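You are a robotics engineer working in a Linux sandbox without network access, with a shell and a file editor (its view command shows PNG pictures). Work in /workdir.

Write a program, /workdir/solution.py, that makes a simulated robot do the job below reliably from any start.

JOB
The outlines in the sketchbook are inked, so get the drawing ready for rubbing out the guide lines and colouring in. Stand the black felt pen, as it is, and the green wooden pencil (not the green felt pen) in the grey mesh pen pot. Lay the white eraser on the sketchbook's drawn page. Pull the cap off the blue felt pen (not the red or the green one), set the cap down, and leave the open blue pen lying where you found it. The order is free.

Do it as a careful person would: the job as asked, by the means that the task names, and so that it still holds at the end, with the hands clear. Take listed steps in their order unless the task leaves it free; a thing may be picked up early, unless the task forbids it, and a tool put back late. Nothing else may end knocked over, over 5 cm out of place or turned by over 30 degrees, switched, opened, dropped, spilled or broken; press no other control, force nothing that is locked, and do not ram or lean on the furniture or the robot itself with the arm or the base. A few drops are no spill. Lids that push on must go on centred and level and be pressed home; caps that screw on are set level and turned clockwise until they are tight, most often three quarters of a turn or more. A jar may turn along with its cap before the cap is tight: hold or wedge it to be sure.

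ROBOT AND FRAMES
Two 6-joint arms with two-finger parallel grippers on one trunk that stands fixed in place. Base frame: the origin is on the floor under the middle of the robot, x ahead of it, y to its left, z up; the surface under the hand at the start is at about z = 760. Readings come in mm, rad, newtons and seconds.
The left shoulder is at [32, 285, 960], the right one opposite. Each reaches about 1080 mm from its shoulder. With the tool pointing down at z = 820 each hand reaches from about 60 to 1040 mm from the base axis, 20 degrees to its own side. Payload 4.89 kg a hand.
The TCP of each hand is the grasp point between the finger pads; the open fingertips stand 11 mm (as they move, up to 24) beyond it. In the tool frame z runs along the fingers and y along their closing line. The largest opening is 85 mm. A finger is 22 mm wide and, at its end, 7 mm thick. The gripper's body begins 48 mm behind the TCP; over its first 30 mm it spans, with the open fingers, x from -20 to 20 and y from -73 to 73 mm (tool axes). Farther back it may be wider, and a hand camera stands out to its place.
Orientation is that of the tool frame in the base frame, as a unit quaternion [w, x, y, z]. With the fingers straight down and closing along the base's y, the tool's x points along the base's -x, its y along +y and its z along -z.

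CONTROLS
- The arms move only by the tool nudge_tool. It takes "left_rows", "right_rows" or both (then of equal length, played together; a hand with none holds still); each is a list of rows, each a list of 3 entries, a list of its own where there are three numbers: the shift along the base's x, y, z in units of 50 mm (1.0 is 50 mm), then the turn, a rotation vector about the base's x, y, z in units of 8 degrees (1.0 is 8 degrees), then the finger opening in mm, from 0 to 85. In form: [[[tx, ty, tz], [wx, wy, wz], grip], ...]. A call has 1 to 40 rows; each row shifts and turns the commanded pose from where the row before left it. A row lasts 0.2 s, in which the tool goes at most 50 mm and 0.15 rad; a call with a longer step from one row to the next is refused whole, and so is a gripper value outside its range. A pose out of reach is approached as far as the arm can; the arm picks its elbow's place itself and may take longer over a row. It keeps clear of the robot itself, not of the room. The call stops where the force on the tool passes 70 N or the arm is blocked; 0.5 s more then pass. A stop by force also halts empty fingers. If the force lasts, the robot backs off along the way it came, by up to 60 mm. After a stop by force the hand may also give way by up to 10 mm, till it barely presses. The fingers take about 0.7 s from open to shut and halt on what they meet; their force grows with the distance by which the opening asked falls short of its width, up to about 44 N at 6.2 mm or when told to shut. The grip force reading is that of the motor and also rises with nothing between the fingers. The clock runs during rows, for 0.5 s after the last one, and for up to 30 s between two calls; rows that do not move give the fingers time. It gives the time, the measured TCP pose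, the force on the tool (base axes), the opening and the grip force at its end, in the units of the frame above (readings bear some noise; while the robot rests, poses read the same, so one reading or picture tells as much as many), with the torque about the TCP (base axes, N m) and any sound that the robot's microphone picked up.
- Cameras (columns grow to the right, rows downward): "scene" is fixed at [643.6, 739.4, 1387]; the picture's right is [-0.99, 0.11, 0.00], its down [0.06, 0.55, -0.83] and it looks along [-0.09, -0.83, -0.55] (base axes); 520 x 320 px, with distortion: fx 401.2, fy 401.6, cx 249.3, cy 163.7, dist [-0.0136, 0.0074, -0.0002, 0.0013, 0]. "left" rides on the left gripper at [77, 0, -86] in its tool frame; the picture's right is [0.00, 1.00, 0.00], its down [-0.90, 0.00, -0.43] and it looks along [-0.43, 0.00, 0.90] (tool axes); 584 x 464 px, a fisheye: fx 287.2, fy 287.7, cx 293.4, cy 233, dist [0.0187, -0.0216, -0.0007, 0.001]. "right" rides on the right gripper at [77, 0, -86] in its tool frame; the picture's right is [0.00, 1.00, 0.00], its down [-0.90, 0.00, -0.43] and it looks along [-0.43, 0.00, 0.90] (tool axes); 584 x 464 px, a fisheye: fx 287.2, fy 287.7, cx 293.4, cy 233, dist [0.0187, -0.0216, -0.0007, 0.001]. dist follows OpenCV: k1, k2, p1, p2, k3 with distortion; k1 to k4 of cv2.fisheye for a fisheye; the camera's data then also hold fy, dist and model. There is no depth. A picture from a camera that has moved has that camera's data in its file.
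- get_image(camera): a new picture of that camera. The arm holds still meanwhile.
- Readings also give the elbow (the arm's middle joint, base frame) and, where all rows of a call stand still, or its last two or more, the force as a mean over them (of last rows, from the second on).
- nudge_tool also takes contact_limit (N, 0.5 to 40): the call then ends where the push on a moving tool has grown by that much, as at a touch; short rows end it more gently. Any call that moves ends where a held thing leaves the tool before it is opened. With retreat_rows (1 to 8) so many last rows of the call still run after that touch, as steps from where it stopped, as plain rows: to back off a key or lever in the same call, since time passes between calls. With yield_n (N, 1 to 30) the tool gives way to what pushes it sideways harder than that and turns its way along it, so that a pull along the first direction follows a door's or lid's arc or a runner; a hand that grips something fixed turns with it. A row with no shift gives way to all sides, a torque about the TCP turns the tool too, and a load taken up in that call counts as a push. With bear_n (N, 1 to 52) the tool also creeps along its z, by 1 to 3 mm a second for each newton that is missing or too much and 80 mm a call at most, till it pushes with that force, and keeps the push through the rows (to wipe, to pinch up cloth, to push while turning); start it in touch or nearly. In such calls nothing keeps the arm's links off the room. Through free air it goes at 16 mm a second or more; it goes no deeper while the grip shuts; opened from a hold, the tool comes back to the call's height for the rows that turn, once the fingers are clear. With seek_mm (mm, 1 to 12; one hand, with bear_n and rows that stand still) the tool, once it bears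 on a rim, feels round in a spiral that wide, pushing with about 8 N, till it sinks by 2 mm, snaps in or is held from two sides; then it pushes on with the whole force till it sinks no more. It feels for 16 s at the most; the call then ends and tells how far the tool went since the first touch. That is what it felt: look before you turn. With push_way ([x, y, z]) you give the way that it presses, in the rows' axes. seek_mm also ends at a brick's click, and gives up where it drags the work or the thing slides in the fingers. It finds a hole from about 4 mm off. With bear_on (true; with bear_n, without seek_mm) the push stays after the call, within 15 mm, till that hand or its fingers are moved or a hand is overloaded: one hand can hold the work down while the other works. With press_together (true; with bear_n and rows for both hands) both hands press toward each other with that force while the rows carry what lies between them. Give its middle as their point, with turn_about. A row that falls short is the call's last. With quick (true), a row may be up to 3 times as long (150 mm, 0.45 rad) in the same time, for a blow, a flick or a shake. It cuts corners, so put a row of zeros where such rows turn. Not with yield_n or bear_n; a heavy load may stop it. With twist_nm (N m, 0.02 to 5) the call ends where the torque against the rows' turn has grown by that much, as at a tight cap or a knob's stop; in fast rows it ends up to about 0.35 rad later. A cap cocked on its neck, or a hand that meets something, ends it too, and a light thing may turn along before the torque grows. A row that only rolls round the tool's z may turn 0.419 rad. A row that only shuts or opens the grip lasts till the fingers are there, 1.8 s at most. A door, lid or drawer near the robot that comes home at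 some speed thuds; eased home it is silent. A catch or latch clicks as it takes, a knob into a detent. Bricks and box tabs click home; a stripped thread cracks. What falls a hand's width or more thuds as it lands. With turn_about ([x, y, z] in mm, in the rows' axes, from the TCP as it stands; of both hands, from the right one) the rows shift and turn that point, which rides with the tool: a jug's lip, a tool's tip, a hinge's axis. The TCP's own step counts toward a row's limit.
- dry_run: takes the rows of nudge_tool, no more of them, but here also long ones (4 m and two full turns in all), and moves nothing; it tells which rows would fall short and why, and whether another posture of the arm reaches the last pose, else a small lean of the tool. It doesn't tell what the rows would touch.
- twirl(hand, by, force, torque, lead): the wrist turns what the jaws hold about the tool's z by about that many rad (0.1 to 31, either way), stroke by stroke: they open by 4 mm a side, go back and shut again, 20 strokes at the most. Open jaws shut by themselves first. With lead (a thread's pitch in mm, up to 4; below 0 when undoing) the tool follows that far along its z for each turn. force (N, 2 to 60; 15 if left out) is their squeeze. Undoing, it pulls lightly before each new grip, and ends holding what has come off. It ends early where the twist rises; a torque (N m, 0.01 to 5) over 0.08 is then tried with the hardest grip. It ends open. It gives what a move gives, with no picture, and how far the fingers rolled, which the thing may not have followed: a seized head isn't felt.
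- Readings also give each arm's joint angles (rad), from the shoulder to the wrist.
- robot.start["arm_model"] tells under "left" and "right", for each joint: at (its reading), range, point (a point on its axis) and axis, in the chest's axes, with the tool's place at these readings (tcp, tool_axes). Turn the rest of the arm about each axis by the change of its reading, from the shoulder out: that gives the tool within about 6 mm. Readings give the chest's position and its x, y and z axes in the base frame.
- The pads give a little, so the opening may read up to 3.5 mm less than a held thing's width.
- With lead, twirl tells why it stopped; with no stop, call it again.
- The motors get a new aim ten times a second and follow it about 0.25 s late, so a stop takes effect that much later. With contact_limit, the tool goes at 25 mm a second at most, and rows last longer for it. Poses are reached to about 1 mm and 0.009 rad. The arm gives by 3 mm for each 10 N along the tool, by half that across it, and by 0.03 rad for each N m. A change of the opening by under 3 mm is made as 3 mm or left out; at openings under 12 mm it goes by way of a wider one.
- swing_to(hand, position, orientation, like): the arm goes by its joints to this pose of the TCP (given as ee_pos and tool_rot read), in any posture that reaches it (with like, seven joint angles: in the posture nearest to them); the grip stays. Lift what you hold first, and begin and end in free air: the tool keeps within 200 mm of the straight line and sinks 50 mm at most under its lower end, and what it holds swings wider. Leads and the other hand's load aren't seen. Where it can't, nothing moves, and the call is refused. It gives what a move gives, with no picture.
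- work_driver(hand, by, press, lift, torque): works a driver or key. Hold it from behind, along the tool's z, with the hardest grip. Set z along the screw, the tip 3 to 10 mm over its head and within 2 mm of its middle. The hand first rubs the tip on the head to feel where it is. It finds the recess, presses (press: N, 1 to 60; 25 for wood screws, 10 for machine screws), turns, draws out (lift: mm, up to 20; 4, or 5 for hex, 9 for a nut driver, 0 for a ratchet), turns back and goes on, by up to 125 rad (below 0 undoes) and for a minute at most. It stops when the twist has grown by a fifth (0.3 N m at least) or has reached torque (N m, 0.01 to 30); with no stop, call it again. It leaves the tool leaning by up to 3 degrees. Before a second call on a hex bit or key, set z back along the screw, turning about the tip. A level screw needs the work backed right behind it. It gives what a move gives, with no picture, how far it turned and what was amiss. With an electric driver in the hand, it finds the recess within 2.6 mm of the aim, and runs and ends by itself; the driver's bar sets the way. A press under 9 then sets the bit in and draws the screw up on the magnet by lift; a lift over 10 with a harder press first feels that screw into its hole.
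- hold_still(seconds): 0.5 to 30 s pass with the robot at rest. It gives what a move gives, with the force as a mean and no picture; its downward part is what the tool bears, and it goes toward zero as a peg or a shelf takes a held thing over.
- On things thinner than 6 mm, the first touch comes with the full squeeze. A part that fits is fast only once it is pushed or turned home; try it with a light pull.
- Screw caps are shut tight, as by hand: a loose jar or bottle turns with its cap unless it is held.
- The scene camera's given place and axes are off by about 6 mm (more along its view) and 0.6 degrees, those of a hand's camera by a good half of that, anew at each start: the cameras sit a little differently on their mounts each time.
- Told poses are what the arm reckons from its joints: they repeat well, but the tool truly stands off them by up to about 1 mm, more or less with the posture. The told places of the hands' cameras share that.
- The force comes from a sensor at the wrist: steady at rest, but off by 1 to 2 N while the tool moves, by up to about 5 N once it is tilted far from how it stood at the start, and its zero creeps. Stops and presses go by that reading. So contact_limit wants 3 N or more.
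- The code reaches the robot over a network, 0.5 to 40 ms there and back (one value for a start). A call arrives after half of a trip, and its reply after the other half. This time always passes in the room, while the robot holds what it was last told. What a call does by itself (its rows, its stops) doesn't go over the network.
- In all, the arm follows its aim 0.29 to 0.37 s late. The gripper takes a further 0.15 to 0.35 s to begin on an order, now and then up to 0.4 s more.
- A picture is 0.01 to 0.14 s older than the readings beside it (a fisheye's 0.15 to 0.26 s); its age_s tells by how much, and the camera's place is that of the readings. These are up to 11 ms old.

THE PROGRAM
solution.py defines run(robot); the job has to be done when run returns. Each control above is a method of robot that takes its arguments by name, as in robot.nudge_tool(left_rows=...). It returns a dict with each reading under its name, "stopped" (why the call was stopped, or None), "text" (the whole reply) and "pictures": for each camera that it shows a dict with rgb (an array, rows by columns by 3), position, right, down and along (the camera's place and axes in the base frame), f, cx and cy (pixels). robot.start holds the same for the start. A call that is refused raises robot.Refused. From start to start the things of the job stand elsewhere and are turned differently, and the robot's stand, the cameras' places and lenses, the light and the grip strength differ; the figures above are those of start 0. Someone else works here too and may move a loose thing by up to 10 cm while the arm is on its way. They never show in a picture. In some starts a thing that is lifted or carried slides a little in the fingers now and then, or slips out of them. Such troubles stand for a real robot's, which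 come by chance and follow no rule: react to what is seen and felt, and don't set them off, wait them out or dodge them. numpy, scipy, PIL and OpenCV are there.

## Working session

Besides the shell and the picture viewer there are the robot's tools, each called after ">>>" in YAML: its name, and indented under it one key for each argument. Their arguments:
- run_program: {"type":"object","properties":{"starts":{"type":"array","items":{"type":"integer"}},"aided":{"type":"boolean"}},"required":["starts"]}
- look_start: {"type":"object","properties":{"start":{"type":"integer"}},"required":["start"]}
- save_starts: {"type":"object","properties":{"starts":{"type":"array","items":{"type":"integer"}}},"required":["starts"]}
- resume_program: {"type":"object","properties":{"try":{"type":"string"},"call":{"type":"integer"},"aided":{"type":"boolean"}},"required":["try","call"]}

Start 0 reads:
t: 0.0
left_ee_pos: [529.1, 186.5, 1033.4]
left_tool_rot: [0.0, 0.001, 1.0, 0.001]
left_wrist_force: [0.0, 0.0, 0.0]
left_wrist_torque: [0.0, 0.0, 0.0]
left_grip_width: 85.3
left_grasp_force: 0.0
left_joint angles: [0.204, 0.072, 0.0, 1.78, 1.85, 1.573, 0.202]
left_elbow: [88.0, 406.9, 1384.0]
right_ee_pos: [600.7, -358.7, 988.1]
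right_tool_rot: [-0.001, -0.001, 1.0, 0.0]
right_wrist_force: [0.0, 0.0, 0.0]
right_wrist_torque: [0.0, 0.0, 0.0]
right_grip_width: 85.3
right_grasp_force: 0.1
right_joint angles: [-0.136, 0.155, 0.0, 1.808, 1.96, 1.573, -0.138]
right_elbow: [126.0, -421.9, 1380.1]
chest position: [0.1, 0.2, 960.0]
chest axes: [[1.0, 0.0, 0.0], [0.0, 1.0, 0.0], [0.0, 0.0, 1.0]]
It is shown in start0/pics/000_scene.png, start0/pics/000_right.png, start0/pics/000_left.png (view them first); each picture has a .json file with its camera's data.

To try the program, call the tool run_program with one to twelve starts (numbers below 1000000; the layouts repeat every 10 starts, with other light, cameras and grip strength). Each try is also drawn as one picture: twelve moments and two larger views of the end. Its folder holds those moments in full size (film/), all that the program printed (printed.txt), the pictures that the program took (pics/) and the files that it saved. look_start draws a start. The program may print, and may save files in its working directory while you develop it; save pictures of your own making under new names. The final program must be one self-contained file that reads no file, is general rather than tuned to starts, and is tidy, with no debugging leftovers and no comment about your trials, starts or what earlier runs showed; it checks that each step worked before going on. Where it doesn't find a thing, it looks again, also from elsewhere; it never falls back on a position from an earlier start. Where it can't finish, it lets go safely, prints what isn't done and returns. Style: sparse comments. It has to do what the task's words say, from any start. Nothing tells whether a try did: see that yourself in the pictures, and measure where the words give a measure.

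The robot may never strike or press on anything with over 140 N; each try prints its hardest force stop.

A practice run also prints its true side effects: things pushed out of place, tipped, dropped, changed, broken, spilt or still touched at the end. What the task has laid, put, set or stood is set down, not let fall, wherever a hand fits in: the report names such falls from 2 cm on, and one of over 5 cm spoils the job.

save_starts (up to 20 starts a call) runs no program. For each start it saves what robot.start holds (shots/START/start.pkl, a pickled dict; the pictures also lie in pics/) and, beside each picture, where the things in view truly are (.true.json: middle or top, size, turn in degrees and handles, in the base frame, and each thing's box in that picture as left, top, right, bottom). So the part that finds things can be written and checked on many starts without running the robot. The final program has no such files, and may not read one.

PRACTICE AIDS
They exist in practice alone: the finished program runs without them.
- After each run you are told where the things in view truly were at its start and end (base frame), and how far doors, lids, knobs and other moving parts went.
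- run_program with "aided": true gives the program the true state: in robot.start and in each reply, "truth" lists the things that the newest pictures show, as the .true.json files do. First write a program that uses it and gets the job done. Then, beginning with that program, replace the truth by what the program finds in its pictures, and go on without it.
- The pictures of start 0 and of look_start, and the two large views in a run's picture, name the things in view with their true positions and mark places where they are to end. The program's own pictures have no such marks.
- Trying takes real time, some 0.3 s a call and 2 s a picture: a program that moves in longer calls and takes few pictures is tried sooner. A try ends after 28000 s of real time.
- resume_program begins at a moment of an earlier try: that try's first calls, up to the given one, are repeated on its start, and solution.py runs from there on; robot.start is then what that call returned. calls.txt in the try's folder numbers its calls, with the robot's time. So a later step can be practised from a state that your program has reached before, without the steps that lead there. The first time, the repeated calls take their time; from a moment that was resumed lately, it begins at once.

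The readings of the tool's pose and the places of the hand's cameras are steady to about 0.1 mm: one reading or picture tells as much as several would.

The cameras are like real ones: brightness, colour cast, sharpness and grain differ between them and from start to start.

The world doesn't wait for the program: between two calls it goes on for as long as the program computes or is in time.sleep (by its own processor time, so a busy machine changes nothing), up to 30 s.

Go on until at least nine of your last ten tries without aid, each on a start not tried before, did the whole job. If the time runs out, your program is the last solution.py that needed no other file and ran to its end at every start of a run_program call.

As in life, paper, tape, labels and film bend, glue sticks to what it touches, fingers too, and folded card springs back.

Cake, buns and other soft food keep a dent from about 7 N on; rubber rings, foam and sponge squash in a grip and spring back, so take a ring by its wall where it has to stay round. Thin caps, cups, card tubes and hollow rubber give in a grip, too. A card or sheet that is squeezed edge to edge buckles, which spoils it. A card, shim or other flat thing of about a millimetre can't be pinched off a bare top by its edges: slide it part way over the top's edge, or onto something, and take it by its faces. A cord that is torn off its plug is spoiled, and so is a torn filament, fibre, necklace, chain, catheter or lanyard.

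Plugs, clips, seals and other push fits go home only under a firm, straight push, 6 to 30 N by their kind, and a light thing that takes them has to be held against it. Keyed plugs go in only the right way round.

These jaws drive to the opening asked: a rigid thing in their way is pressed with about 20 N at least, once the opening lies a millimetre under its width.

```bash
cd /workdir; ls -laR . | head -50; cat start0/pics/*.json; nproc; free -g; python3 -c "import cv2,scipy,numpy;print(cv2.__version__,scipy.__version__,numpy.__version__)"; pip list 2>/dev/null
```

```text
.:
total 16
drwxr-xr-x  4 agent agent 4096 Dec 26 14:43 .
drwxr-xr-x 22 root  root  4096 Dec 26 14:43 ..
drwxr-xr-x  2 agent agent 4096 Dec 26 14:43 pics
drwxr-xr-x  3 agent agent 4096 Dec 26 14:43 start0

./pics:
total 8
drwxr-xr-x 2 agent agent 4096 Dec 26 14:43 .
drwxr-xr-x 4 agent agent 4096 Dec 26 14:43 ..

./start0:
total 12
drwxr-xr-x 3 agent agent 4096 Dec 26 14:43 .
drwxr-xr-x 4 agent agent 4096 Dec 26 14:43 ..
drwxr-xr-x 2 agent agent 4096 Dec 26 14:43 pics

./start0/pics:
total 960
drwxr-xr-x 2 agent agent   4096 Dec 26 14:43 .
drwxr-xr-x 3 agent agent   4096 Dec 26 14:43 ..
-rw-r--r-- 1 agent agent    270 Jan  1  1970 000_left.json
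-rw-r--r-- 1 agent agent 365077 Jan  1  1970 000_left.png
-rw-r--r-- 1 agent agent    271 Jan  1  1970 000_right.json
-rw-r--r-- 1 agent agent 324918 Jan  1  1970 000_right.png
-rw-r--r-- 1 agent agent    272 Jan  1  1970 000_scene.json
-rw-r--r-- 1 agent agent 263736 Jan  1  1970 000_scene.png
{"position": [452.3, 186.4, 1120.1], "right": [0.0015, 1.0, 0.0003], "down": [0.9027, -0.0014, 0.4302], "along": [0.4302, -0.0004, -0.9027], "f": 287.2, "cx": 293.4, "cy": 233.0, "fy": 287.7, "dist": [0.0187, -0.0216, -0.0007, 0.001], "model": "fisheye", "age_s": 0.245}{"position": [522.9, -359.3, 1075.5], "right": [-0.0016, 1.0, -0.0013], "down": [0.9032, 0.002, 0.4291], "along": [0.4291, -0.0004, -0.9032], "f": 287.2, "cx": 293.4, "cy": 233.0, "fy": 287.7, "dist": [0.0187, -0.0216, -0.0007, 0.001], "model": "fisheye", "age_s": 0.204}{"position": [643.6, 739.4, 1387.0], "right": [-0.9939, 0.11, 0.0], "down": [0.0606, 0.547, -0.8349], "along": [-0.0919, -0.8299, -0.5504], "f": 401.2, "cx": 249.3, "cy": 163.7, "fy": 401.6, "dist": [-0.0136, 0.0074, -0.0002, 0.0013, 0], "model": "radial", "age_s": 0.084}2
               total        used        free      shared  buff/cache   available
Mem:               3           0           3           0           0           3
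Swap:              0           0           0
4.12.0 1.16.1 2.3.5
```

View /workdir/start0/pics/000_scene.png

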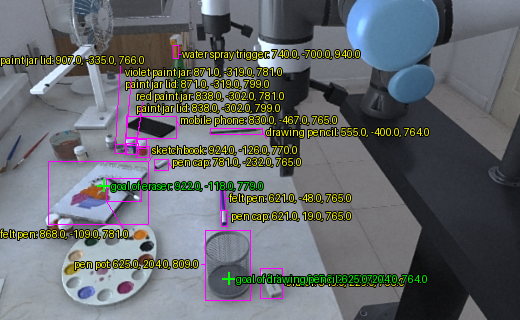

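View /workdir/start0/pics/000_right.png

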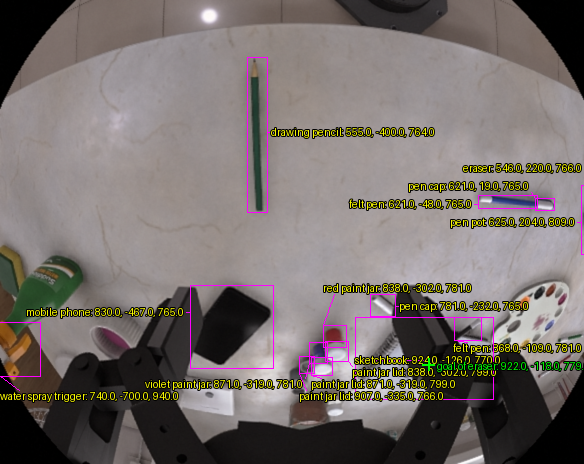

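View /workdir/start0/pics/000_left.png

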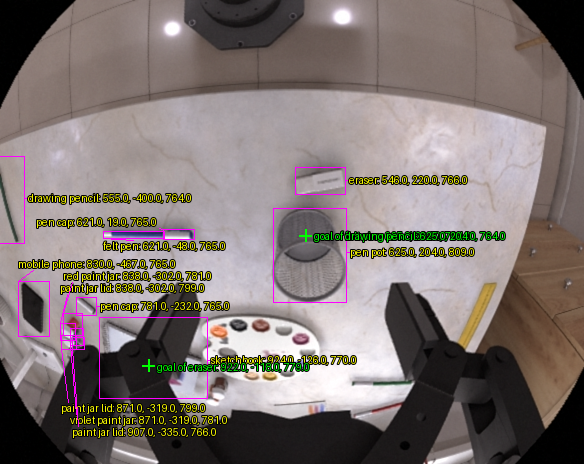

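>>> save_starts:
  starts: [0,1,2,3,4,5,6,7,8,9,10,11,12,13,14,15,16,17,18,19]

```text
shots/0: start.pkl, pics/000_scene.true.json, pics/000_right.true.json, pics/000_left.true.json
shots/1: start.pkl, pics/000_scene.true.json, pics/000_right.true.json, pics/000_left.true.json
shots/2: start.pkl, pics/000_scene.true.json, pics/000_right.true.json, pics/000_left.true.json
shots/3: start.pkl, pics/000_scene.true.json, pics/000_right.true.json, pics/000_left.true.json
shots/4: start.pkl, pics/000_scene.true.json, pics/000_right.true.json, pics/000_left.true.json
shots/5: start.pkl, pics/000_scene.true.json, pics/000_right.true.json, pics/000_left.true.json
shots/6: start.pkl, pics/000_scene.true.json, pics/000_right.true.json, pics/000_left.true.json
shots/7: start.pkl, pics/000_scene.true.json, pics/000_right.true.json, pics/000_left.true.json
shots/8: start.pkl, pics/000_scene.true.json, pics/000_right.true.json, pics/000_left.true.json
shots/9: start.pkl, pics/000_scene.true.json, pics/000_right.true.json, pics/000_left.true.json
shots/10: start.pkl, pics/000_scene.true.json, pics/000_right.true.json, pics/000_left.true.json
shots/11: start.pkl, pics/000_scene.true.json, pics/000_right.true.json, pics/000_left.true.json
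shots/12: start.pkl, pics/000_scene.true.json, pics/000_right.true.json, pics/000_left.true.json
shots/13: start.pkl, pics/000_scene.true.json, pics/000_right.true.json, pics/000_left.true.json
shots/14: start.pkl, pics/000_scene.true.json, pics/000_right.true.json, pics/000_left.true.json
shots/15: start.pkl, pics/000_scene.true.json, pics/000_right.true.json, pics/000_left.true.json
shots/16: start.pkl, pics/000_scene.true.json, pics/000_right.true.json, pics/000_left.true.json
shots/17: start.pkl, pics/000_scene.true.json, pics/000_right.true.json, pics/000_left.true.json
shots/18: start.pkl, pics/000_scene.true.json, pics/000_right.true.json, pics/000_left.true.json
shots/19: start.pkl, pics/000_scene.true.json, pics/000_right.true.json, pics/000_left.true.json
```

```bash
cd /workdir; ls -R shots/0; cat shots/0/pics/*.true.json | head -300; python3 -c "
import pickle
s=pickle.load(open('shots/0/start.pkl','rb'))
for k,v in s.items():
    if k=='pictures':
        for c,p in v.items(): print(c,{a:(b if a!='rgb' else b.shape) for a,b in p.items()})
    else: print(k,v)
"
```

```text
shots/0:
pics
start.pkl

shots/0/pics:
000_left.json
000_left.png
000_left.true.json
000_right.json
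000_right.png
000_right.true.json
000_scene.json
000_scene.png
000_scene.true.json
{"time_s": 0.0, "things": [{"name": "felt pen", "centre": [868.0, -109.0, 781.0], "size": [9.0, 9.0, 143.0], "yaw": -137.0, "tilt": 90, "foot_top_z": [775.0, 787.0]}, {"name": "pen pot", "top": [625.0, 204.0, 764.0], "size": [55.0, 55.0], "yaw": 10.0}, {"name": "drawing pencil", "centre": [555.0, -400.0, 764.0], "size": [8.0, 7.0, 170.0], "yaw": -90.0, "tilt": 90, "foot_top_z": [758.0, 769.0], "box": [-8, 156, 24, 243]}, {"name": "eraser", "centre": [546.0, 220.0, 766.0], "size": [62.0, 22.0, 12.0], "yaw": -78.0, "tilt": 0, "foot_top_z": [760.0, 772.0], "box": [295, 167, 345, 194]}, {"name": "sketchbook", "centre": [924.0, -126.0, 770.0], "size": [224.0, 153.0, 21.0], "yaw": -111.0, "tilt": 0, "foot_top_z": [760.0, 781.0], "box": [99, 317, 207, 398]}, {"name": "felt pen", "centre": [621.0, -48.0, 765.0], "size": [9.0, 9.0, 143.0], "yaw": 0.0, "tilt": 90, "foot_top_z": [759.0, 772.0], "box": [103, 231, 164, 238]}, {"name": "pen pot", "centre": [625.0, 204.0, 809.0], "size": [80.0, 80.0, 98.0], "yaw": 10.0, "tilt": 0, "foot_top_z": [760.0, 858.0], "box": [273, 208, 346, 302]}, {"name": "paint jar lid", "centre": [838.0, -302.0, 799.0], "size": [30.0, 29.0, 12.0], "yaw": -73.0, "tilt": 0, "foot_top_z": [793.0, 805.0], "box": [60, 323, 75, 340]}, {"name": "pen cap", "centre": [781.0, -232.0, 765.0], "size": [12.0, 15.0, 45.0], "yaw": -43.0, "tilt": 90, "foot_top_z": [757.0, 773.0], "box": [76, 297, 96, 315]}, {"name": "red paint jar", "centre": [838.0, -302.0, 781.0], "size": [29.0, 29.0, 42.0], "yaw": -73.0, "tilt": 0, "foot_top_z": [760.0, 801.0], "box": [63, 313, 82, 335]}, {"name": "pen cap", "centre": [621.0, 19.0, 765.0], "size": [12.0, 15.0, 45.0], "yaw": 0.0, "tilt": 90, "foot_top_z":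 [757.0, 774.0], "box": [163, 229, 194, 239]}, {"name": "paint jar lid", "centre": [871.0, -319.0, 799.0], "size": [30.0, 29.0, 12.0], "yaw": -113.0, "tilt": 0, "foot_top_z": [793.0, 805.0], "box": [61, 335, 76, 349]}, {"name": "mobile phone", "centre": [830.0, -467.0, 765.0], "size": [76.0, 158.0, 10.0], "yaw": -127.0, "tilt": 0, "foot_top_z": [760.0, 769.0], "box": [18, 281, 49, 336]}, {"name": "violet paint jar", "centre": [871.0, -319.0, 781.0], "size": [29.0, 29.0, 42.0], "yaw": -113.0, "tilt": 0, "foot_top_z": [760.0, 801.0], "box": [70, 328, 83, 345]}, {"name": "water spray trigger", "centre": [740.0, -700.0, 940.0], "handles": [[742.0, -693.0, 935.0]], "moves": "turns", "axis": [-0.98, 0.17, 0.0], "pivot": [740.0, -704.0, 963.0], "now": -0.0, "shut_open": [0.0, 20.0]}, {"name": "paint jar lid", "centre": [907.0, -335.0, 766.0], "size": [33.0, 33.0, 12.0], "yaw": -70.0, "tilt": 180, "foot_top_z": [760.0, 771.0], "box": [72, 337, 84, 349]}]}{"time_s": 0.0, "things": [{"name": "felt pen", "centre": [868.0, -109.0, 781.0], "size": [9.0, 9.0, 143.0], "yaw": -137.0, "tilt": 90, "foot_top_z": [775.0, 787.0], "box": [454, 317, 481, 340]}, {"name": "pen pot", "top": [625.0, 204.0, 764.0], "size": [55.0, 55.0], "yaw": 10.0}, {"name": "drawing pencil", "centre": [555.0, -400.0, 764.0], "size": [8.0, 7.0, 170.0], "yaw": -90.0, "tilt": 90, "foot_top_z": [758.0, 769.0], "box": [247, 57, 267, 212]}, {"name": "eraser", "centre": [546.0, 220.0, 766.0], "size": [62.0, 22.0, 12.0], "yaw": -78.0, "tilt": 0, "foot_top_z": [760.0, 772.0], "box": [595, 158, 613, 183]}, {"name": "sketchbook", "centre": [924.0, -126.0, 770.0], "size": [224.0, 153.0, 21.0], "yaw": -111.0, "tilt": 0, "foot_top_z": [760.0, 781.0], "box": [355, 317, 493, 399]}, {"name": "felt pen", "centre": [621.0, -48.0, 765.0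], "size": [9.0, 9.0, 143.0], "yaw": 0.0, "tilt": 90, "foot_top_z": [759.0, 772.0], "box": [478, 195, 537, 208]}, {"name": "pen pot", "centre": [625.0, 204.0, 809.0], "size": [80.0, 80.0, 98.0], "yaw": 10.0, "tilt": 0, "foot_top_z": [760.0, 858.0], "box": [581, 185, 615, 254]}, {"name": "paint jar lid", "centre": [838.0, -302.0, 799.0], "size": [30.0, 29.0, 12.0], "yaw": -73.0, "tilt": 0, "foot_top_z": [793.0, 805.0], "box": [325, 341, 348, 361]}, {"name": "pen cap", "centre": [781.0, -232.0, 765.0], "size": [12.0, 15.0, 45.0], "yaw": -43.0, "tilt": 90, "foot_top_z": [757.0, 773.0], "box": [370, 294, 395, 316]}, {"name": "red paint jar", "centre": [838.0, -302.0, 781.0], "size": [29.0, 29.0, 42.0], "yaw": -73.0, "tilt": 0, "foot_top_z": [760.0, 801.0], "box": [323, 325, 346, 347]}, {"name": "pen cap", "centre": [621.0, 19.0, 765.0], "size": [12.0, 15.0, 45.0], "yaw": 0.0, "tilt": 90, "foot_top_z": [757.0, 774.0], "box": [535, 198, 554, 210]}, {"name": "paint jar lid", "centre": [871.0, -319.0, 799.0], "size": [30.0, 29.0, 12.0], "yaw": -113.0, "tilt": 0, "foot_top_z": [793.0, 805.0], "box": [311, 357, 332, 375]}, {"name": "mobile phone", "centre": [830.0, -467.0, 765.0], "size": [76.0, 158.0, 10.0], "yaw": -127.0, "tilt": 0, "foot_top_z": [760.0, 769.0], "box": [190, 285, 273, 368]}, {"name": "violet paint jar", "centre": [871.0, -319.0, 781.0], "size": [29.0, 29.0, 42.0], "yaw": -113.0, "tilt": 0, "foot_top_z": [760.0, 801.0], "box": [309, 342, 327, 363]}, {"name": "water spray trigger", "centre": [740.0, -700.0, 940.0], "handles": [[742.0, -693.0, 935.0]], "moves": "turns", "axis": [-0.98, 0.17, 0.0], "pivot": [740.0, -704.0, 963.0], "now": -0.0, "shut_open": [0.0, 20.0], "box": [-1, 322, 40, 376]}, {"name": "paint jar lid", "centre": [907.0, -335.0, 766.0], "size": [33.0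, 33.0, 12.0], "yaw": -70.0, "tilt": 180, "foot_top_z": [760.0, 771.0], "box": [299, 356, 314, 373]}]}{"time_s": 0.0, "things": [{"name": "felt pen", "centre": [868.0, -109.0, 781.0], "size": [9.0, 9.0, 143.0], "yaw": -137.0, "tilt": 90, "foot_top_z": [775.0, 787.0], "box": [106, 178, 141, 201]}, {"name": "pen pot", "top": [625.0, 204.0, 764.0], "size": [55.0, 55.0], "yaw": 10.0}, {"name": "drawing pencil", "centre": [555.0, -400.0, 764.0], "size": [8.0, 7.0, 170.0], "yaw": -90.0, "tilt": 90, "foot_top_z": [758.0, 769.0], "box": [210, 128, 262, 134]}, {"name": "eraser", "centre": [546.0, 220.0, 766.0], "size": [62.0, 22.0, 12.0], "yaw": -78.0, "tilt": 0, "foot_top_z": [760.0, 772.0], "box": [260, 268, 282, 298]}, {"name": "sketchbook", "centre": [924.0, -126.0, 770.0], "size": [224.0, 153.0, 21.0], "yaw": -111.0, "tilt": 0, "foot_top_z": [760.0, 781.0], "box": [48, 161, 148, 224]}, {"name": "felt pen", "centre": [621.0, -48.0, 765.0], "size": [9.0, 9.0, 143.0], "yaw": 0.0, "tilt": 90, "foot_top_z": [759.0, 772.0], "box": [220, 182, 225, 210]}, {"name": "pen pot", "centre": [625.0, 204.0, 809.0], "size": [80.0, 80.0, 98.0], "yaw": 10.0, "tilt": 0, "foot_top_z": [760.0, 858.0], "box": [205, 230, 250, 300]}, {"name": "paint jar lid", "centre": [838.0, -302.0, 799.0], "size": [30.0, 29.0, 12.0], "yaw": -73.0, "tilt": 0, "foot_top_z": [793.0, 805.0], "box": [136, 139, 146, 148]}, {"name": "pen cap", "centre": [781.0, -232.0, 765.0], "size": [12.0, 15.0, 45.0], "yaw": -43.0, "tilt": 90, "foot_top_z": [757.0, 773.0], "box": [154, 159, 168, 170]}, {"name": "red paint jar", "centre": [838.0, -302.0, 781.0], "size": [29.0, 29.0, 42.0], "yaw": -73.0, "tilt": 0, "foot_top_z": [760.0, 801.0], "box": [136, 146, 149, 157]}, {"name": "pen cap", "centre": [621.0, 19.0, 765.0], "size": [12.0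, 15.0, 45.0], "yaw": 0.0, "tilt": 90, "foot_top_z": [757.0, 774.0], "box": [221, 210, 227, 226]}, {"name": "paint jar lid", "centre": [871.0, -319.0, 799.0], "size": [30.0, 29.0, 12.0], "yaw": -113.0, "tilt": 0, "foot_top_z": [793.0, 805.0], "box": [125, 137, 136, 145]}, {"name": "mobile phone", "centre": [830.0, -467.0, 765.0], "size": [76.0, 158.0, 10.0], "yaw": -127.0, "tilt": 0, "foot_top_z": [760.0, 769.0], "box": [126, 116, 176, 138]}, {"name": "violet paint jar", "centre": [871.0, -319.0, 781.0], "size": [29.0, 29.0, 42.0], "yaw": -113.0, "tilt": 0, "foot_top_z": [760.0, 801.0], "box": [125, 143, 138, 154]}, {"name": "water spray trigger", "centre": [740.0, -700.0, 940.0], "handles": [[742.0, -693.0, 935.0]], "moves": "turns", "axis": [-0.98, 0.17, 0.0], "pivot": [740.0, -704.0, 963.0], "now": -0.0, "shut_open": [0.0, 20.0], "box": [173, 45, 178, 58]}, {"name": "paint jar lid", "centre": [907.0, -335.0, 766.0], "size": [33.0, 33.0, 12.0], "yaw": -70.0, "tilt": 180, "foot_top_z": [760.0, 771.0], "box": [115, 144, 126, 153]}]}stopped None
text t: 0.0
left_ee_pos: [529.1, 186.5, 1033.4]
left_tool_rot: [0.0, 0.001, 1.0, 0.001]
left_wrist_force: [0.0, 0.0, 0.0]
left_wrist_torque: [0.0, 0.0, 0.0]
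left_grip_width: 85.3
left_grasp_force: 0.0
left_joint angles: [0.204, 0.072, 0.0, 1.78, 1.85, 1.573, 0.202]
left_elbow: [88.0, 406.9, 1384.0]
right_ee_pos: [600.7, -358.7, 988.1]
right_tool_rot: [-0.001, -0.001, 1.0, 0.0]
right_wrist_force: [0.0, 0.0, 0.0]
right_wrist_torque: [0.0, 0.0, 0.0]
right_grip_width: 85.3
right_grasp_force: 0.1
right_joint angles: [-0.136, 0.155, 0.0, 1.808, 1.96, 1.573, -0.138]
right_elbow: [126.0, -421.9, 1380.1]
chest position: [0.1, 0.2, 960.0]
chest axes: [[1.0, 0.0, 0.0], [0.0, 1.0, 0.0], [0.0, 0.0, 1.0]]
t 0.0
left_ee_pos [529.1, 186.5, 1033.4]
left_tool_rot [0.0, 0.001, 1.0, 0.001]
left_wrist_force [0.0, 0.0, 0.0]
left_wrist_torque [0.0, 0.0, 0.0]
left_grip_width 85.3
left_grasp_force 0.0
left_joint angles [0.204, 0.072, 0.0, 1.78, 1.85, 1.573, 0.202]
left_elbow [88.0, 406.9, 1384.0]
right_ee_pos [600.7, -358.7, 988.1]
right_tool_rot [-0.001, -0.001, 1.0, 0.0]
right_wrist_force [0.0, 0.0, 0.0]
right_wrist_torque [0.0, 0.0, 0.0]
right_grip_width 85.3
right_grasp_force 0.1
right_joint angles [-0.136, 0.155, 0.0, 1.808, 1.96, 1.573, -0.138]
right_elbow [126.0, -421.9, 1380.1]
chest position [0.1, 0.2, 960.0]
chest axes [[1.0, 0.0, 0.0], [0.0, 1.0, 0.0], [0.0, 0.0, 1.0]]
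scene {'position': array([ 643.6,  739.4, 1387. ]), 'right': array([-0.9939,  0.11  ,  0.    ]), 'down': array([ 0.0606,  0.547 , -0.8349]), 'along': array([-0.0919, -0.8299, -0.5504]), 'f': 401.2, 'cx': 249.3, 'cy': 163.7, 'fy': 401.6, 'dist': array([-0.0136,  0.0074, -0.0002,  0.0013,  0.    ]), 'model': 'radial', 'age_s': 0.084, 'rgb': (320, 520, 3)}
right {'position': array([ 522.9, -359.3, 1075.5]), 'right': array([-0.0016,  1.    , -0.0013]), 'down': array([0.9032, 0.002 , 0.4291]), 'along': array([ 4.291e-01, -4.000e-04, -9.032e-01]), 'f': 287.2, 'cx': 293.4, 'cy': 233.0, 'fy': 287.7, 'dist': array([ 0.0187, -0.0216, -0.0007,  0.001 ]), 'model': 'fisheye', 'age_s': 0.204, 'rgb': (464, 584, 3)}
left {'position': array([ 452.3,  186.4, 1120.1]), 'right': array([1.5e-03, 1.0e+00, 3.0e-04]), 'down': array([ 0.9027, -0.0014,  0.4302]), 'along': array([ 4.302e-01, -4.000e-04, -9.027e-01]), 'f': 287.2, 'cx': 293.4, 'cy': 233.0, 'fy': 287.7, 'dist': array([ 0.0187, -0.0216, -0.0007,  0.001 ]), 'model': 'fisheye', 'age_s': 0.245, 'rgb': (464, 584, 3)}
arm_model {'left': {'at': [0.20368, 0.07069, 0.0, 1.78041, 1.85022, 1.57167, 0.20281], 'range': [[-2.96706, 2.96706], [-1.65806, 1.95477], [0.0, 0.0], [0.03491, 2.86234], [-1.15192, 4.76475], [-2.96706, 2.96706], [-3.05433, 3.05433]], 'point': [[60.0, 420.0, 0.0], [32.1, 284.9, 0.0], [32.1, 284.9, 0.0], [88.0, 407.1, 423.9], [456.9, 330.9, 315.5], [431.2, 206.5, 315.5], [529.1, 186.4, 215.4]], 'axis': [[0.0, 0.0, -1.0], [0.2023, 0.9793, 0.0], [0.0, 0.0, 0.0], [0.2023, 0.9793, 0.0], [-0.2023, -0.9793, 0.0], [0.9793, -0.2023, -0.001], [0.0008, -0.0011, 1.0]], 'slides': [False, False, False, False, False, False, False], 'tcp': [529.0, 186.5, 73.3], 'tool_axes': [[-1.0, 0.001, 0.0008], [0.001, 1.0, 0.0011], [-0.0008, 0.0011, -1.0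]]}, 'right': {'at': [-0.13579, 0.15499, 0.0, 1.80746, 1.96088, 1.57167, -0.13788], 'range': [[-2.96706, 2.96706], [-1.65806, 1.95477], [0.0, 0.0], [0.03491, 2.86234], [-1.15192, 4.76475], [-2.96706, 2.96706], [-3.05433, 3.05433]], 'point': [[60.0, -420.0, 0.0], [78.7, -283.3, 0.0], [78.7, -283.3, 0.0], [125.9, -421.9, 419.9], [484.9, -471.0, 270.3], [502.1, -345.1, 270.3], [601.0, -358.7, 170.1]], 'axis': [[0.0, 0.0, 1.0], [0.1353, 0.9908, 0.0], [0.0, 0.0, 0.0], [0.1353, 0.9908, 0.0], [-0.1353, -0.9908, 0.0], [-0.9908, 0.1353, 0.0017], [-0.0018, -0.0007, -1.0]], 'slides': [False, False, False, False, False, False, False], 'tcp': [600.8, -358.8, 28.1], 'tool_axes': [[-1.0, -0.0021, 0.0018], [-0.0021, 1.0, -0.0007], [-0.0018, -0.0007, -1.0]]}}
```

```bash
cd /workdir; mkdir -p tmp; cat > tools_show.py <<'E'
import pickle,json,sys,numpy as np,cv2
for s in range(20):
    st=pickle.load(open(f'shots/{s}/start.pkl','rb'))
    P=st['pictures']
    seen={}
    for c in P:
        for t in json.load(open(f'shots/{s}/pics/000_{c}.true.json'))['things']:
            seen[(t['name'],tuple(t.get('centre',t.get('top'))))]=t
    print('== start',s,'L',st['left_ee_pos'],'R',st['right_ee_pos'],'scene',P['scene']['position'],P['scene']['rgb'].shape,P['scene']['f'],P['left']['rgb'].shape,P['left']['f'],P['left'].get('model'))
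    if s<10:
      for k,t in sorted(seen.items()):
        if 'jar' in k[0]: continue
        print('   ',k[0],k[1],t.get('size'),t.get('yaw'),t.get('tilt'),t.get('foot_top_z'))
    sc=cv2.resize(P['scene']['rgb'],None,fx=2.2,fy=2.2,interpolation=cv2.INTER_CUBIC)
    lr=np.hstack([P['right']['rgb'],P['left']['rgb']]) if P['right']['rgb'].shape==P['left']['rgb'].shape else None
    W=max(sc.shape[1],lr.shape[1])
    im=np.zeros((sc.shape[0]+lr.shape[0],W,3),np.uint8)
    im[:sc.shape[0],:sc.shape[1]]=sc; im[sc.shape[0]:,:lr.shape[1]]=lr
    cv2.imwrite(f'tmp/s{s}.png',im[...,::-1])
E
python3 tools_show.py
```

```text
== start 0 L [529.1, 186.5, 1033.4] R [600.7, -358.7, 988.1] scene [ 643.6  739.4 1387. ] (320, 520, 3) 401.2 (464, 584, 3) 287.2 fisheye
    drawing pencil (555.0, -400.0, 764.0) [8.0, 7.0, 170.0] -90.0 90 [758.0, 769.0]
    eraser (546.0, 220.0, 766.0) [62.0, 22.0, 12.0] -78.0 0 [760.0, 772.0]
    felt pen (621.0, -48.0, 765.0) [9.0, 9.0, 143.0] 0.0 90 [759.0, 772.0]
    felt pen (868.0, -109.0, 781.0) [9.0, 9.0, 143.0] -137.0 90 [775.0, 787.0]
    mobile phone (830.0, -467.0, 765.0) [76.0, 158.0, 10.0] -127.0 0 [760.0, 769.0]
    pen cap (621.0, 19.0, 765.0) [12.0, 15.0, 45.0] 0.0 90 [757.0, 774.0]
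    pen cap (781.0, -232.0, 765.0) [12.0, 15.0, 45.0] -43.0 90 [757.0, 773.0]
    pen pot (625.0, 204.0, 764.0) [55.0, 55.0] 10.0 None None
    pen pot (625.0, 204.0, 809.0) [80.0, 80.0, 98.0] 10.0 0 [760.0, 858.0]
    sketchbook (924.0, -126.0, 770.0) [224.0, 153.0, 21.0] -111.0 0 [760.0, 781.0]
    water spray trigger (740.0, -700.0, 940.0) None None None None
== start 1 L [625.4, 285.5, 1010.8] R [535.4, -266.7, 1025.8] scene [1102.5 -604.5 1594.9] (320, 520, 3) 286.9 (464, 584, 3) 287.2 fisheye
    drawing pencil (555.0, -400.0, 764.0) [8.0, 7.0, 170.0] -90.0 90 [758.0, 769.0]
    eraser (610.0, 284.0, 766.0) [62.0, 22.0, 12.0] -134.0 0 [760.0, 772.0]
    felt pen (621.0, -49.0, 765.0) [9.0, 9.0, 143.0] 0.0 90 [759.0, 772.0]
    felt pen (868.0, -109.0, 781.0) [9.0, 9.0, 143.0] -137.0 90 [775.0, 787.0]
    paint palette (863.0, 122.0, 764.0) [223.0, 186.0, 9.0] -90.0 0 [760.0, 769.0]
    pen cap (621.0, 19.0, 765.0) [12.0, 15.0, 45.0] 0.0 90 [757.0, 774.0]
    pen cap (781.0, -232.0, 765.0) [12.0, 15.0, 45.0] -43.0 90 [757.0, 773.0]
    pen cap (977.0, 332.0, 765.0) [12.0, 15.0, 45.0] 172.0 90 [757.0, 774.0]
    pen pot (664.0, 430.0, 764.0) [55.0, 55.0] 151.0 None None
    pen pot (664.0, 430.0, 809.0) [80.0, 80.0, 98.0] 151.0 0 [760.0, 858.0]
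    ruler (880.0, 545.0, 761.0) [312.0, 34.0, 3.0] -2.0 0 [760.0, 763.0]
    sketchbook (924.0, -126.0, 770.0) [224.0, 153.0, 21.0] -111.0 0 [760.0, 781.0]
== start 2 L [614.6, 225.5, 1036.5] R [671.9, -361.8, 1038.8] scene [1017.8 -745.3 1454.4] (320, 520, 3) 422.4 (464, 584, 3) 287.2 fisheye
    drawing pencil (605.0, -350.0, 764.0) [8.0, 7.0, 170.0] -90.0 90 [758.0, 769.0]
    eraser (745.0, 145.0, 766.0) [62.0, 22.0, 12.0] 175.0 0 [760.0, 772.0]
    felt pen (671.0, 1.0, 765.0) [9.0, 9.0, 143.0] 0.0 90 [759.0, 772.0]
    felt pen (918.0, -59.0, 781.0) [9.0, 9.0, 143.0] -137.0 90 [775.0, 787.0]
    mobile phone (880.0, -417.0, 765.0) [76.0, 158.0, 10.0] -127.0 0 [760.0, 769.0]
    pen cap (671.0, 69.0, 765.0) [12.0, 15.0, 45.0] 0.0 90 [757.0, 774.0]
    pen cap (831.0, -182.0, 765.0) [12.0, 15.0, 45.0] -43.0 90 [757.0, 773.0]
    pen pot (652.0, 204.0, 764.0) [55.0, 55.0] -172.0 None None
    pen pot (652.0, 204.0, 809.0) [80.0, 80.0, 98.0] -172.0 0 [760.0, 858.0]
    sketchbook (974.0, -76.0, 770.0) [224.0, 153.0, 21.0] -111.0 0 [760.0, 781.0]
    water spray (785.0, -680.0, 872.0) [99.0, 52.0, 225.0] -100.0 0 [760.0, 985.0]
    water spray trigger (790.0, -650.0, 940.0) None None None None
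== start 3 L [593.3, 185.1, 1048.2] R [498.5, -255.8, 1066.8] scene [1251.   730.6 1413.4] (320, 520, 3) 376.8 (464, 584, 3) 287.2 fisheye
    drawing pencil (605.0, -350.0, 764.0) [8.0, 7.0, 170.0] -90.0 90 [758.0, 769.0]
    eraser (799.0, -72.0, 766.0) [62.0, 22.0, 12.0] -95.0 0 [760.0, 772.0]
    felt pen (671.0, 1.0, 765.0) [9.0, 9.0, 143.0] 0.0 90 [759.0, 772.0]
    felt pen (918.0, -59.0, 781.0) [9.0, 9.0, 143.0] -137.0 90 [775.0, 787.0]
    paint palette (913.0, 172.0, 764.0) [223.0, 186.0, 9.0] -90.0 0 [760.0, 769.0]
    pen cap (671.0, 69.0, 765.0) [12.0, 15.0, 45.0] 0.0 90 [757.0, 774.0]
    pen pot (848.0, 423.0, 764.0) [55.0, 55.0] -161.0 None None
    pen pot (848.0, 423.0, 809.0) [80.0, 80.0, 98.0] -161.0 0 [760.0, 858.0]
    sketchbook (974.0, -76.0, 770.0) [224.0, 153.0, 21.0] -111.0 0 [760.0, 781.0]
== start 4 L [611.3, 251.1, 1026.5] R [531.4, -176.2, 1041.6] scene [ 676.3 -738.1 1495.9] (320, 520, 3) 394.1 (464, 584, 3) 287.2 fisheye
    drawing pencil (605.0, -300.0, 764.0) [8.0, 7.0, 170.0] -90.0 90 [758.0, 769.0]
    eraser (763.0, 264.0, 766.0) [62.0, 22.0, 12.0] -81.0 0 [760.0, 772.0]
    felt pen (671.0, 51.0, 765.0) [9.0, 9.0, 143.0] 0.0 90 [759.0, 772.0]
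    felt pen (918.0, -9.0, 781.0) [9.0, 9.0, 143.0] -137.0 90 [775.0, 787.0]
    paint palette (913.0, 222.0, 764.0) [223.0, 186.0, 9.0] -90.0 0 [760.0, 769.0]
    pen cap (671.0, 119.0, 765.0) [12.0, 15.0, 45.0] 0.0 90 [757.0, 774.0]
    pen cap (831.0, -132.0, 765.0) [12.0, 15.0, 45.0] -43.0 90 [757.0, 773.0]
    pen pot (619.0, 275.0, 764.0) [55.0, 55.0] -84.0 None None
    pen pot (619.0, 275.0, 809.0) [80.0, 80.0, 98.0] -84.0 0 [760.0, 858.0]
    sketchbook (974.0, -26.0, 770.0) [224.0, 153.0, 21.0] -111.0 0 [760.0, 781.0]
== start 5 L [609.0, 261.0, 1015.6] R [529.3, -185.1, 989.1] scene [1320.5  691.6 1470.6] (320, 520, 3) 400.2 (464, 584, 3) 287.2 fisheye
    drawing pencil (605.0, -300.0, 764.0) [8.0, 7.0, 170.0] -90.0 90 [758.0, 769.0]
    eraser (671.0, 195.0, 766.0) [62.0, 22.0, 12.0] 37.0 0 [760.0, 772.0]
    felt pen (671.0, 51.0, 765.0) [9.0, 9.0, 143.0] 0.0 90 [759.0, 772.0]
    felt pen (918.0, -9.0, 781.0) [9.0, 9.0, 143.0] -137.0 90 [775.0, 787.0]
    paint palette (913.0, 222.0, 764.0) [223.0, 186.0, 9.0] -90.0 0 [760.0, 769.0]
    pen cap (671.0, 119.0, 765.0) [12.0, 15.0, 45.0] 0.0 90 [757.0, 774.0]
    pen cap (831.0, -132.0, 765.0) [12.0, 15.0, 45.0] -43.0 90 [757.0, 773.0]
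    pen pot (818.0, 474.0, 764.0) [55.0, 55.0] 62.0 None None
    pen pot (818.0, 474.0, 809.0) [80.0, 80.0, 98.0] 62.0 0 [760.0, 858.0]
    sketchbook (974.0, -26.0, 770.0) [224.0, 153.0, 21.0] -111.0 0 [760.0, 781.0]
== start 6 L [514.6, 221.9, 1080.7] R [602.9, -215.0, 1056.1] scene [ 221.5  832.5 1426.9] (320, 520, 3) 369.0 (464, 584, 3) 287.2 fisheye
    drawing pencil (555.0, -350.0, 764.0) [8.0, 7.0, 170.0] -90.0 90 [758.0, 769.0]
    eraser (561.0, 215.0, 766.0) [62.0, 22.0, 12.0] 163.0 0 [760.0, 772.0]
    felt pen (621.0, 1.0, 765.0) [9.0, 9.0, 143.0] 0.0 90 [759.0, 772.0]
    felt pen (868.0, -59.0, 781.0) [9.0, 9.0, 143.0] -137.0 90 [775.0, 787.0]
    mobile phone (830.0, -417.0, 765.0) [76.0, 158.0, 10.0] -127.0 0 [760.0, 769.0]
    pen cap (621.0, 69.0, 765.0) [12.0, 15.0, 45.0] 0.0 90 [757.0, 774.0]
    pen cap (781.0, -182.0, 765.0) [12.0, 15.0, 45.0] -43.0 90 [757.0, 773.0]
    pen pot (617.0, 471.0, 764.0) [55.0, 55.0] -17.0 None None
    pen pot (617.0, 471.0, 809.0) [80.0, 80.0, 98.0] -17.0 0 [760.0, 858.0]
    sketchbook (924.0, -76.0, 770.0) [224.0, 153.0, 21.0] -111.0 0 [760.0, 781.0]
== start 7 L [613.7, 239.5, 1009.2] R [539.1, -153.6, 1014.4] scene [1183.4  741.2 1610.1] (320, 520, 3) 394.3 (464, 584, 3) 287.2 fisheye
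    drawing pencil (655.0, -300.0, 764.0) [8.0, 7.0, 170.0] -90.0 90 [758.0, 769.0]
    eraser (780.0, -40.0, 766.0) [62.0, 22.0, 12.0] 71.0 0 [760.0, 772.0]
    felt pen (721.0, 51.0, 765.0) [9.0, 9.0, 143.0] 0.0 90 [759.0, 772.0]
    felt pen (968.0, -9.0, 781.0) [9.0, 9.0, 143.0] -137.0 90 [775.0, 787.0]
    paint palette (963.0, 222.0, 764.0) [223.0, 186.0, 9.0] -90.0 0 [760.0, 769.0]
    pen cap (721.0, 119.0, 765.0) [12.0, 15.0, 45.0] 0.0 90 [757.0, 774.0]
    pen cap (881.0, -132.0, 765.0) [12.0, 15.0, 45.0] -43.0 90 [757.0, 773.0]
    pen pot (730.0, 505.0, 764.0) [55.0, 55.0] 140.0 None None
    pen pot (730.0, 505.0, 809.0) [80.0, 80.0, 98.0] 140.0 0 [760.0, 858.0]
    sketchbook (1024.0, -26.0, 770.0) [224.0, 153.0, 21.0] -111.0 0 [760.0, 781.0]
== start 8 L [600.0, 323.6, 1053.1] R [535.8, -166.1, 1013.6] scene [1287.2 -380.3 1643.2] (320, 520, 3) 300.8 (464, 584, 3) 287.2 fisheye
    drawing pencil (605.0, -350.0, 764.0) [8.0, 7.0, 170.0] -90.0 90 [758.0, 769.0]
    eraser (596.0, 99.0, 766.0) [62.0, 22.0, 12.0] -39.0 0 [760.0, 772.0]
    felt pen (671.0, 1.0, 765.0) [9.0, 9.0, 143.0] 0.0 90 [759.0, 772.0]
    felt pen (918.0, -59.0, 781.0) [9.0, 9.0, 143.0] -137.0 90 [775.0, 787.0]
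    pen cap (671.0, 69.0, 765.0) [12.0, 15.0, 45.0] 0.0 90 [757.0, 774.0]
    pen cap (831.0, -182.0, 765.0) [12.0, 15.0, 45.0] -43.0 90 [757.0, 773.0]
    pen pot (661.0, 543.0, 764.0) [55.0, 55.0] -11.0 None None
    pen pot (661.0, 543.0, 809.0) [80.0, 80.0, 98.0] -11.0 0 [760.0, 858.0]
    sketchbook (974.0, -76.0, 770.0) [224.0, 153.0, 21.0] -111.0 0 [760.0, 781.0]
== start 9 L [673.9, 205.3, 1032.0] R [626.1, -263.0, 1032.8] scene [1214.5  413.4 1741.7] (320, 520, 3) 391.9 (464, 584, 3) 287.2 fisheye
    drawing pencil (605.0, -400.0, 764.0) [8.0, 7.0, 170.0] -90.0 90 [758.0, 769.0]
    eraser (750.0, -139.0, 766.0) [62.0, 22.0, 12.0] -26.0 0 [760.0, 772.0]
    felt pen (671.0, -49.0, 765.0) [9.0, 9.0, 143.0] 0.0 90 [759.0, 772.0]
    felt pen (918.0, -109.0, 781.0) [9.0, 9.0, 143.0] -137.0 90 [775.0, 787.0]
    mobile phone (880.0, -467.0, 765.0) [76.0, 158.0, 10.0] -127.0 0 [760.0, 769.0]
    paint palette (913.0, 122.0, 764.0) [223.0, 186.0, 9.0] -90.0 0 [760.0, 769.0]
    pen cap (671.0, 19.0, 765.0) [12.0, 15.0, 45.0] 0.0 90 [757.0, 774.0]
    pen cap (831.0, -232.0, 765.0) [12.0, 15.0, 45.0] -43.0 90 [757.0, 773.0]
    pen pot (718.0, 476.0, 764.0) [55.0, 55.0] 104.0 None None
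    pen pot (718.0, 476.0, 809.0) [80.0, 80.0, 98.0] 104.0 0 [760.0, 858.0]
    sketchbook (974.0, -126.0, 770.0) [224.0, 153.0, 21.0] -111.0 0 [760.0, 781.0]
== start 10 L [535.1, 167.2, 1046.3] R [487.6, -275.8, 1059.7] scene [ 718.5  667.  1494.9] (320, 520, 3) 385.4 (464, 584, 3) 287.2 fisheye
== start 11 L [638.0, 266.4, 983.8] R [711.5, -306.3, 984.9] scene [1143.6 -636.7 1532.8] (320, 520, 3) 300.2 (464, 584, 3) 287.2 fisheye
== start 12 L [513.4, 224.8, 1057.2] R [546.7, -248.4, 988.1] scene [1035.6  556.6 1523.6] (320, 520, 3) 430.5 (464, 584, 3) 287.2 fisheye
== start 13 L [632.0, 256.0, 1044.7] R [574.1, -217.4, 1070.0] scene [1190.7  561.1 1633.4] (320, 520, 3) 332.3 (464, 584, 3) 287.2 fisheye
== start 14 L [605.3, 325.3, 1025.0] R [563.2, -249.9, 996.2] scene [ 919.8  557.  1657.4] (320, 520, 3) 364.2 (464, 584, 3) 287.2 fisheye
== start 15 L [539.6, 320.7, 989.0] R [600.7, -253.3, 1001.0] scene [1240.1 -433.9 1606.1] (320, 520, 3) 316.3 (464, 584, 3) 287.2 fisheye
== start 16 L [580.0, 278.2, 1083.0] R [663.8, -312.0, 982.6] scene [ 744.   914.1 1491.3] (320, 520, 3) 354.0 (464, 584, 3) 287.2 fisheye
== start 17 L [628.3, 243.9, 1030.9] R [569.6, -234.7, 1084.6] scene [1373.6  657.4 2024.1] (320, 520, 3) 437.9 (464, 584, 3) 287.2 fisheye
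== start 18 L [522.5, 304.7, 1053.2] R [671.8, -317.1, 1070.6] scene [ 967.3  925.7 2020.5] (320, 520, 3) 406.2 (464, 584, 3) 287.2 fisheye
== start 19 L [608.0, 269.3, 1054.1] R [537.2, -255.9, 1072.8] scene [ 865.5  708.  1691.4] (320, 520, 3) 300.5 (464, 584, 3) 287.2 fisheye
```

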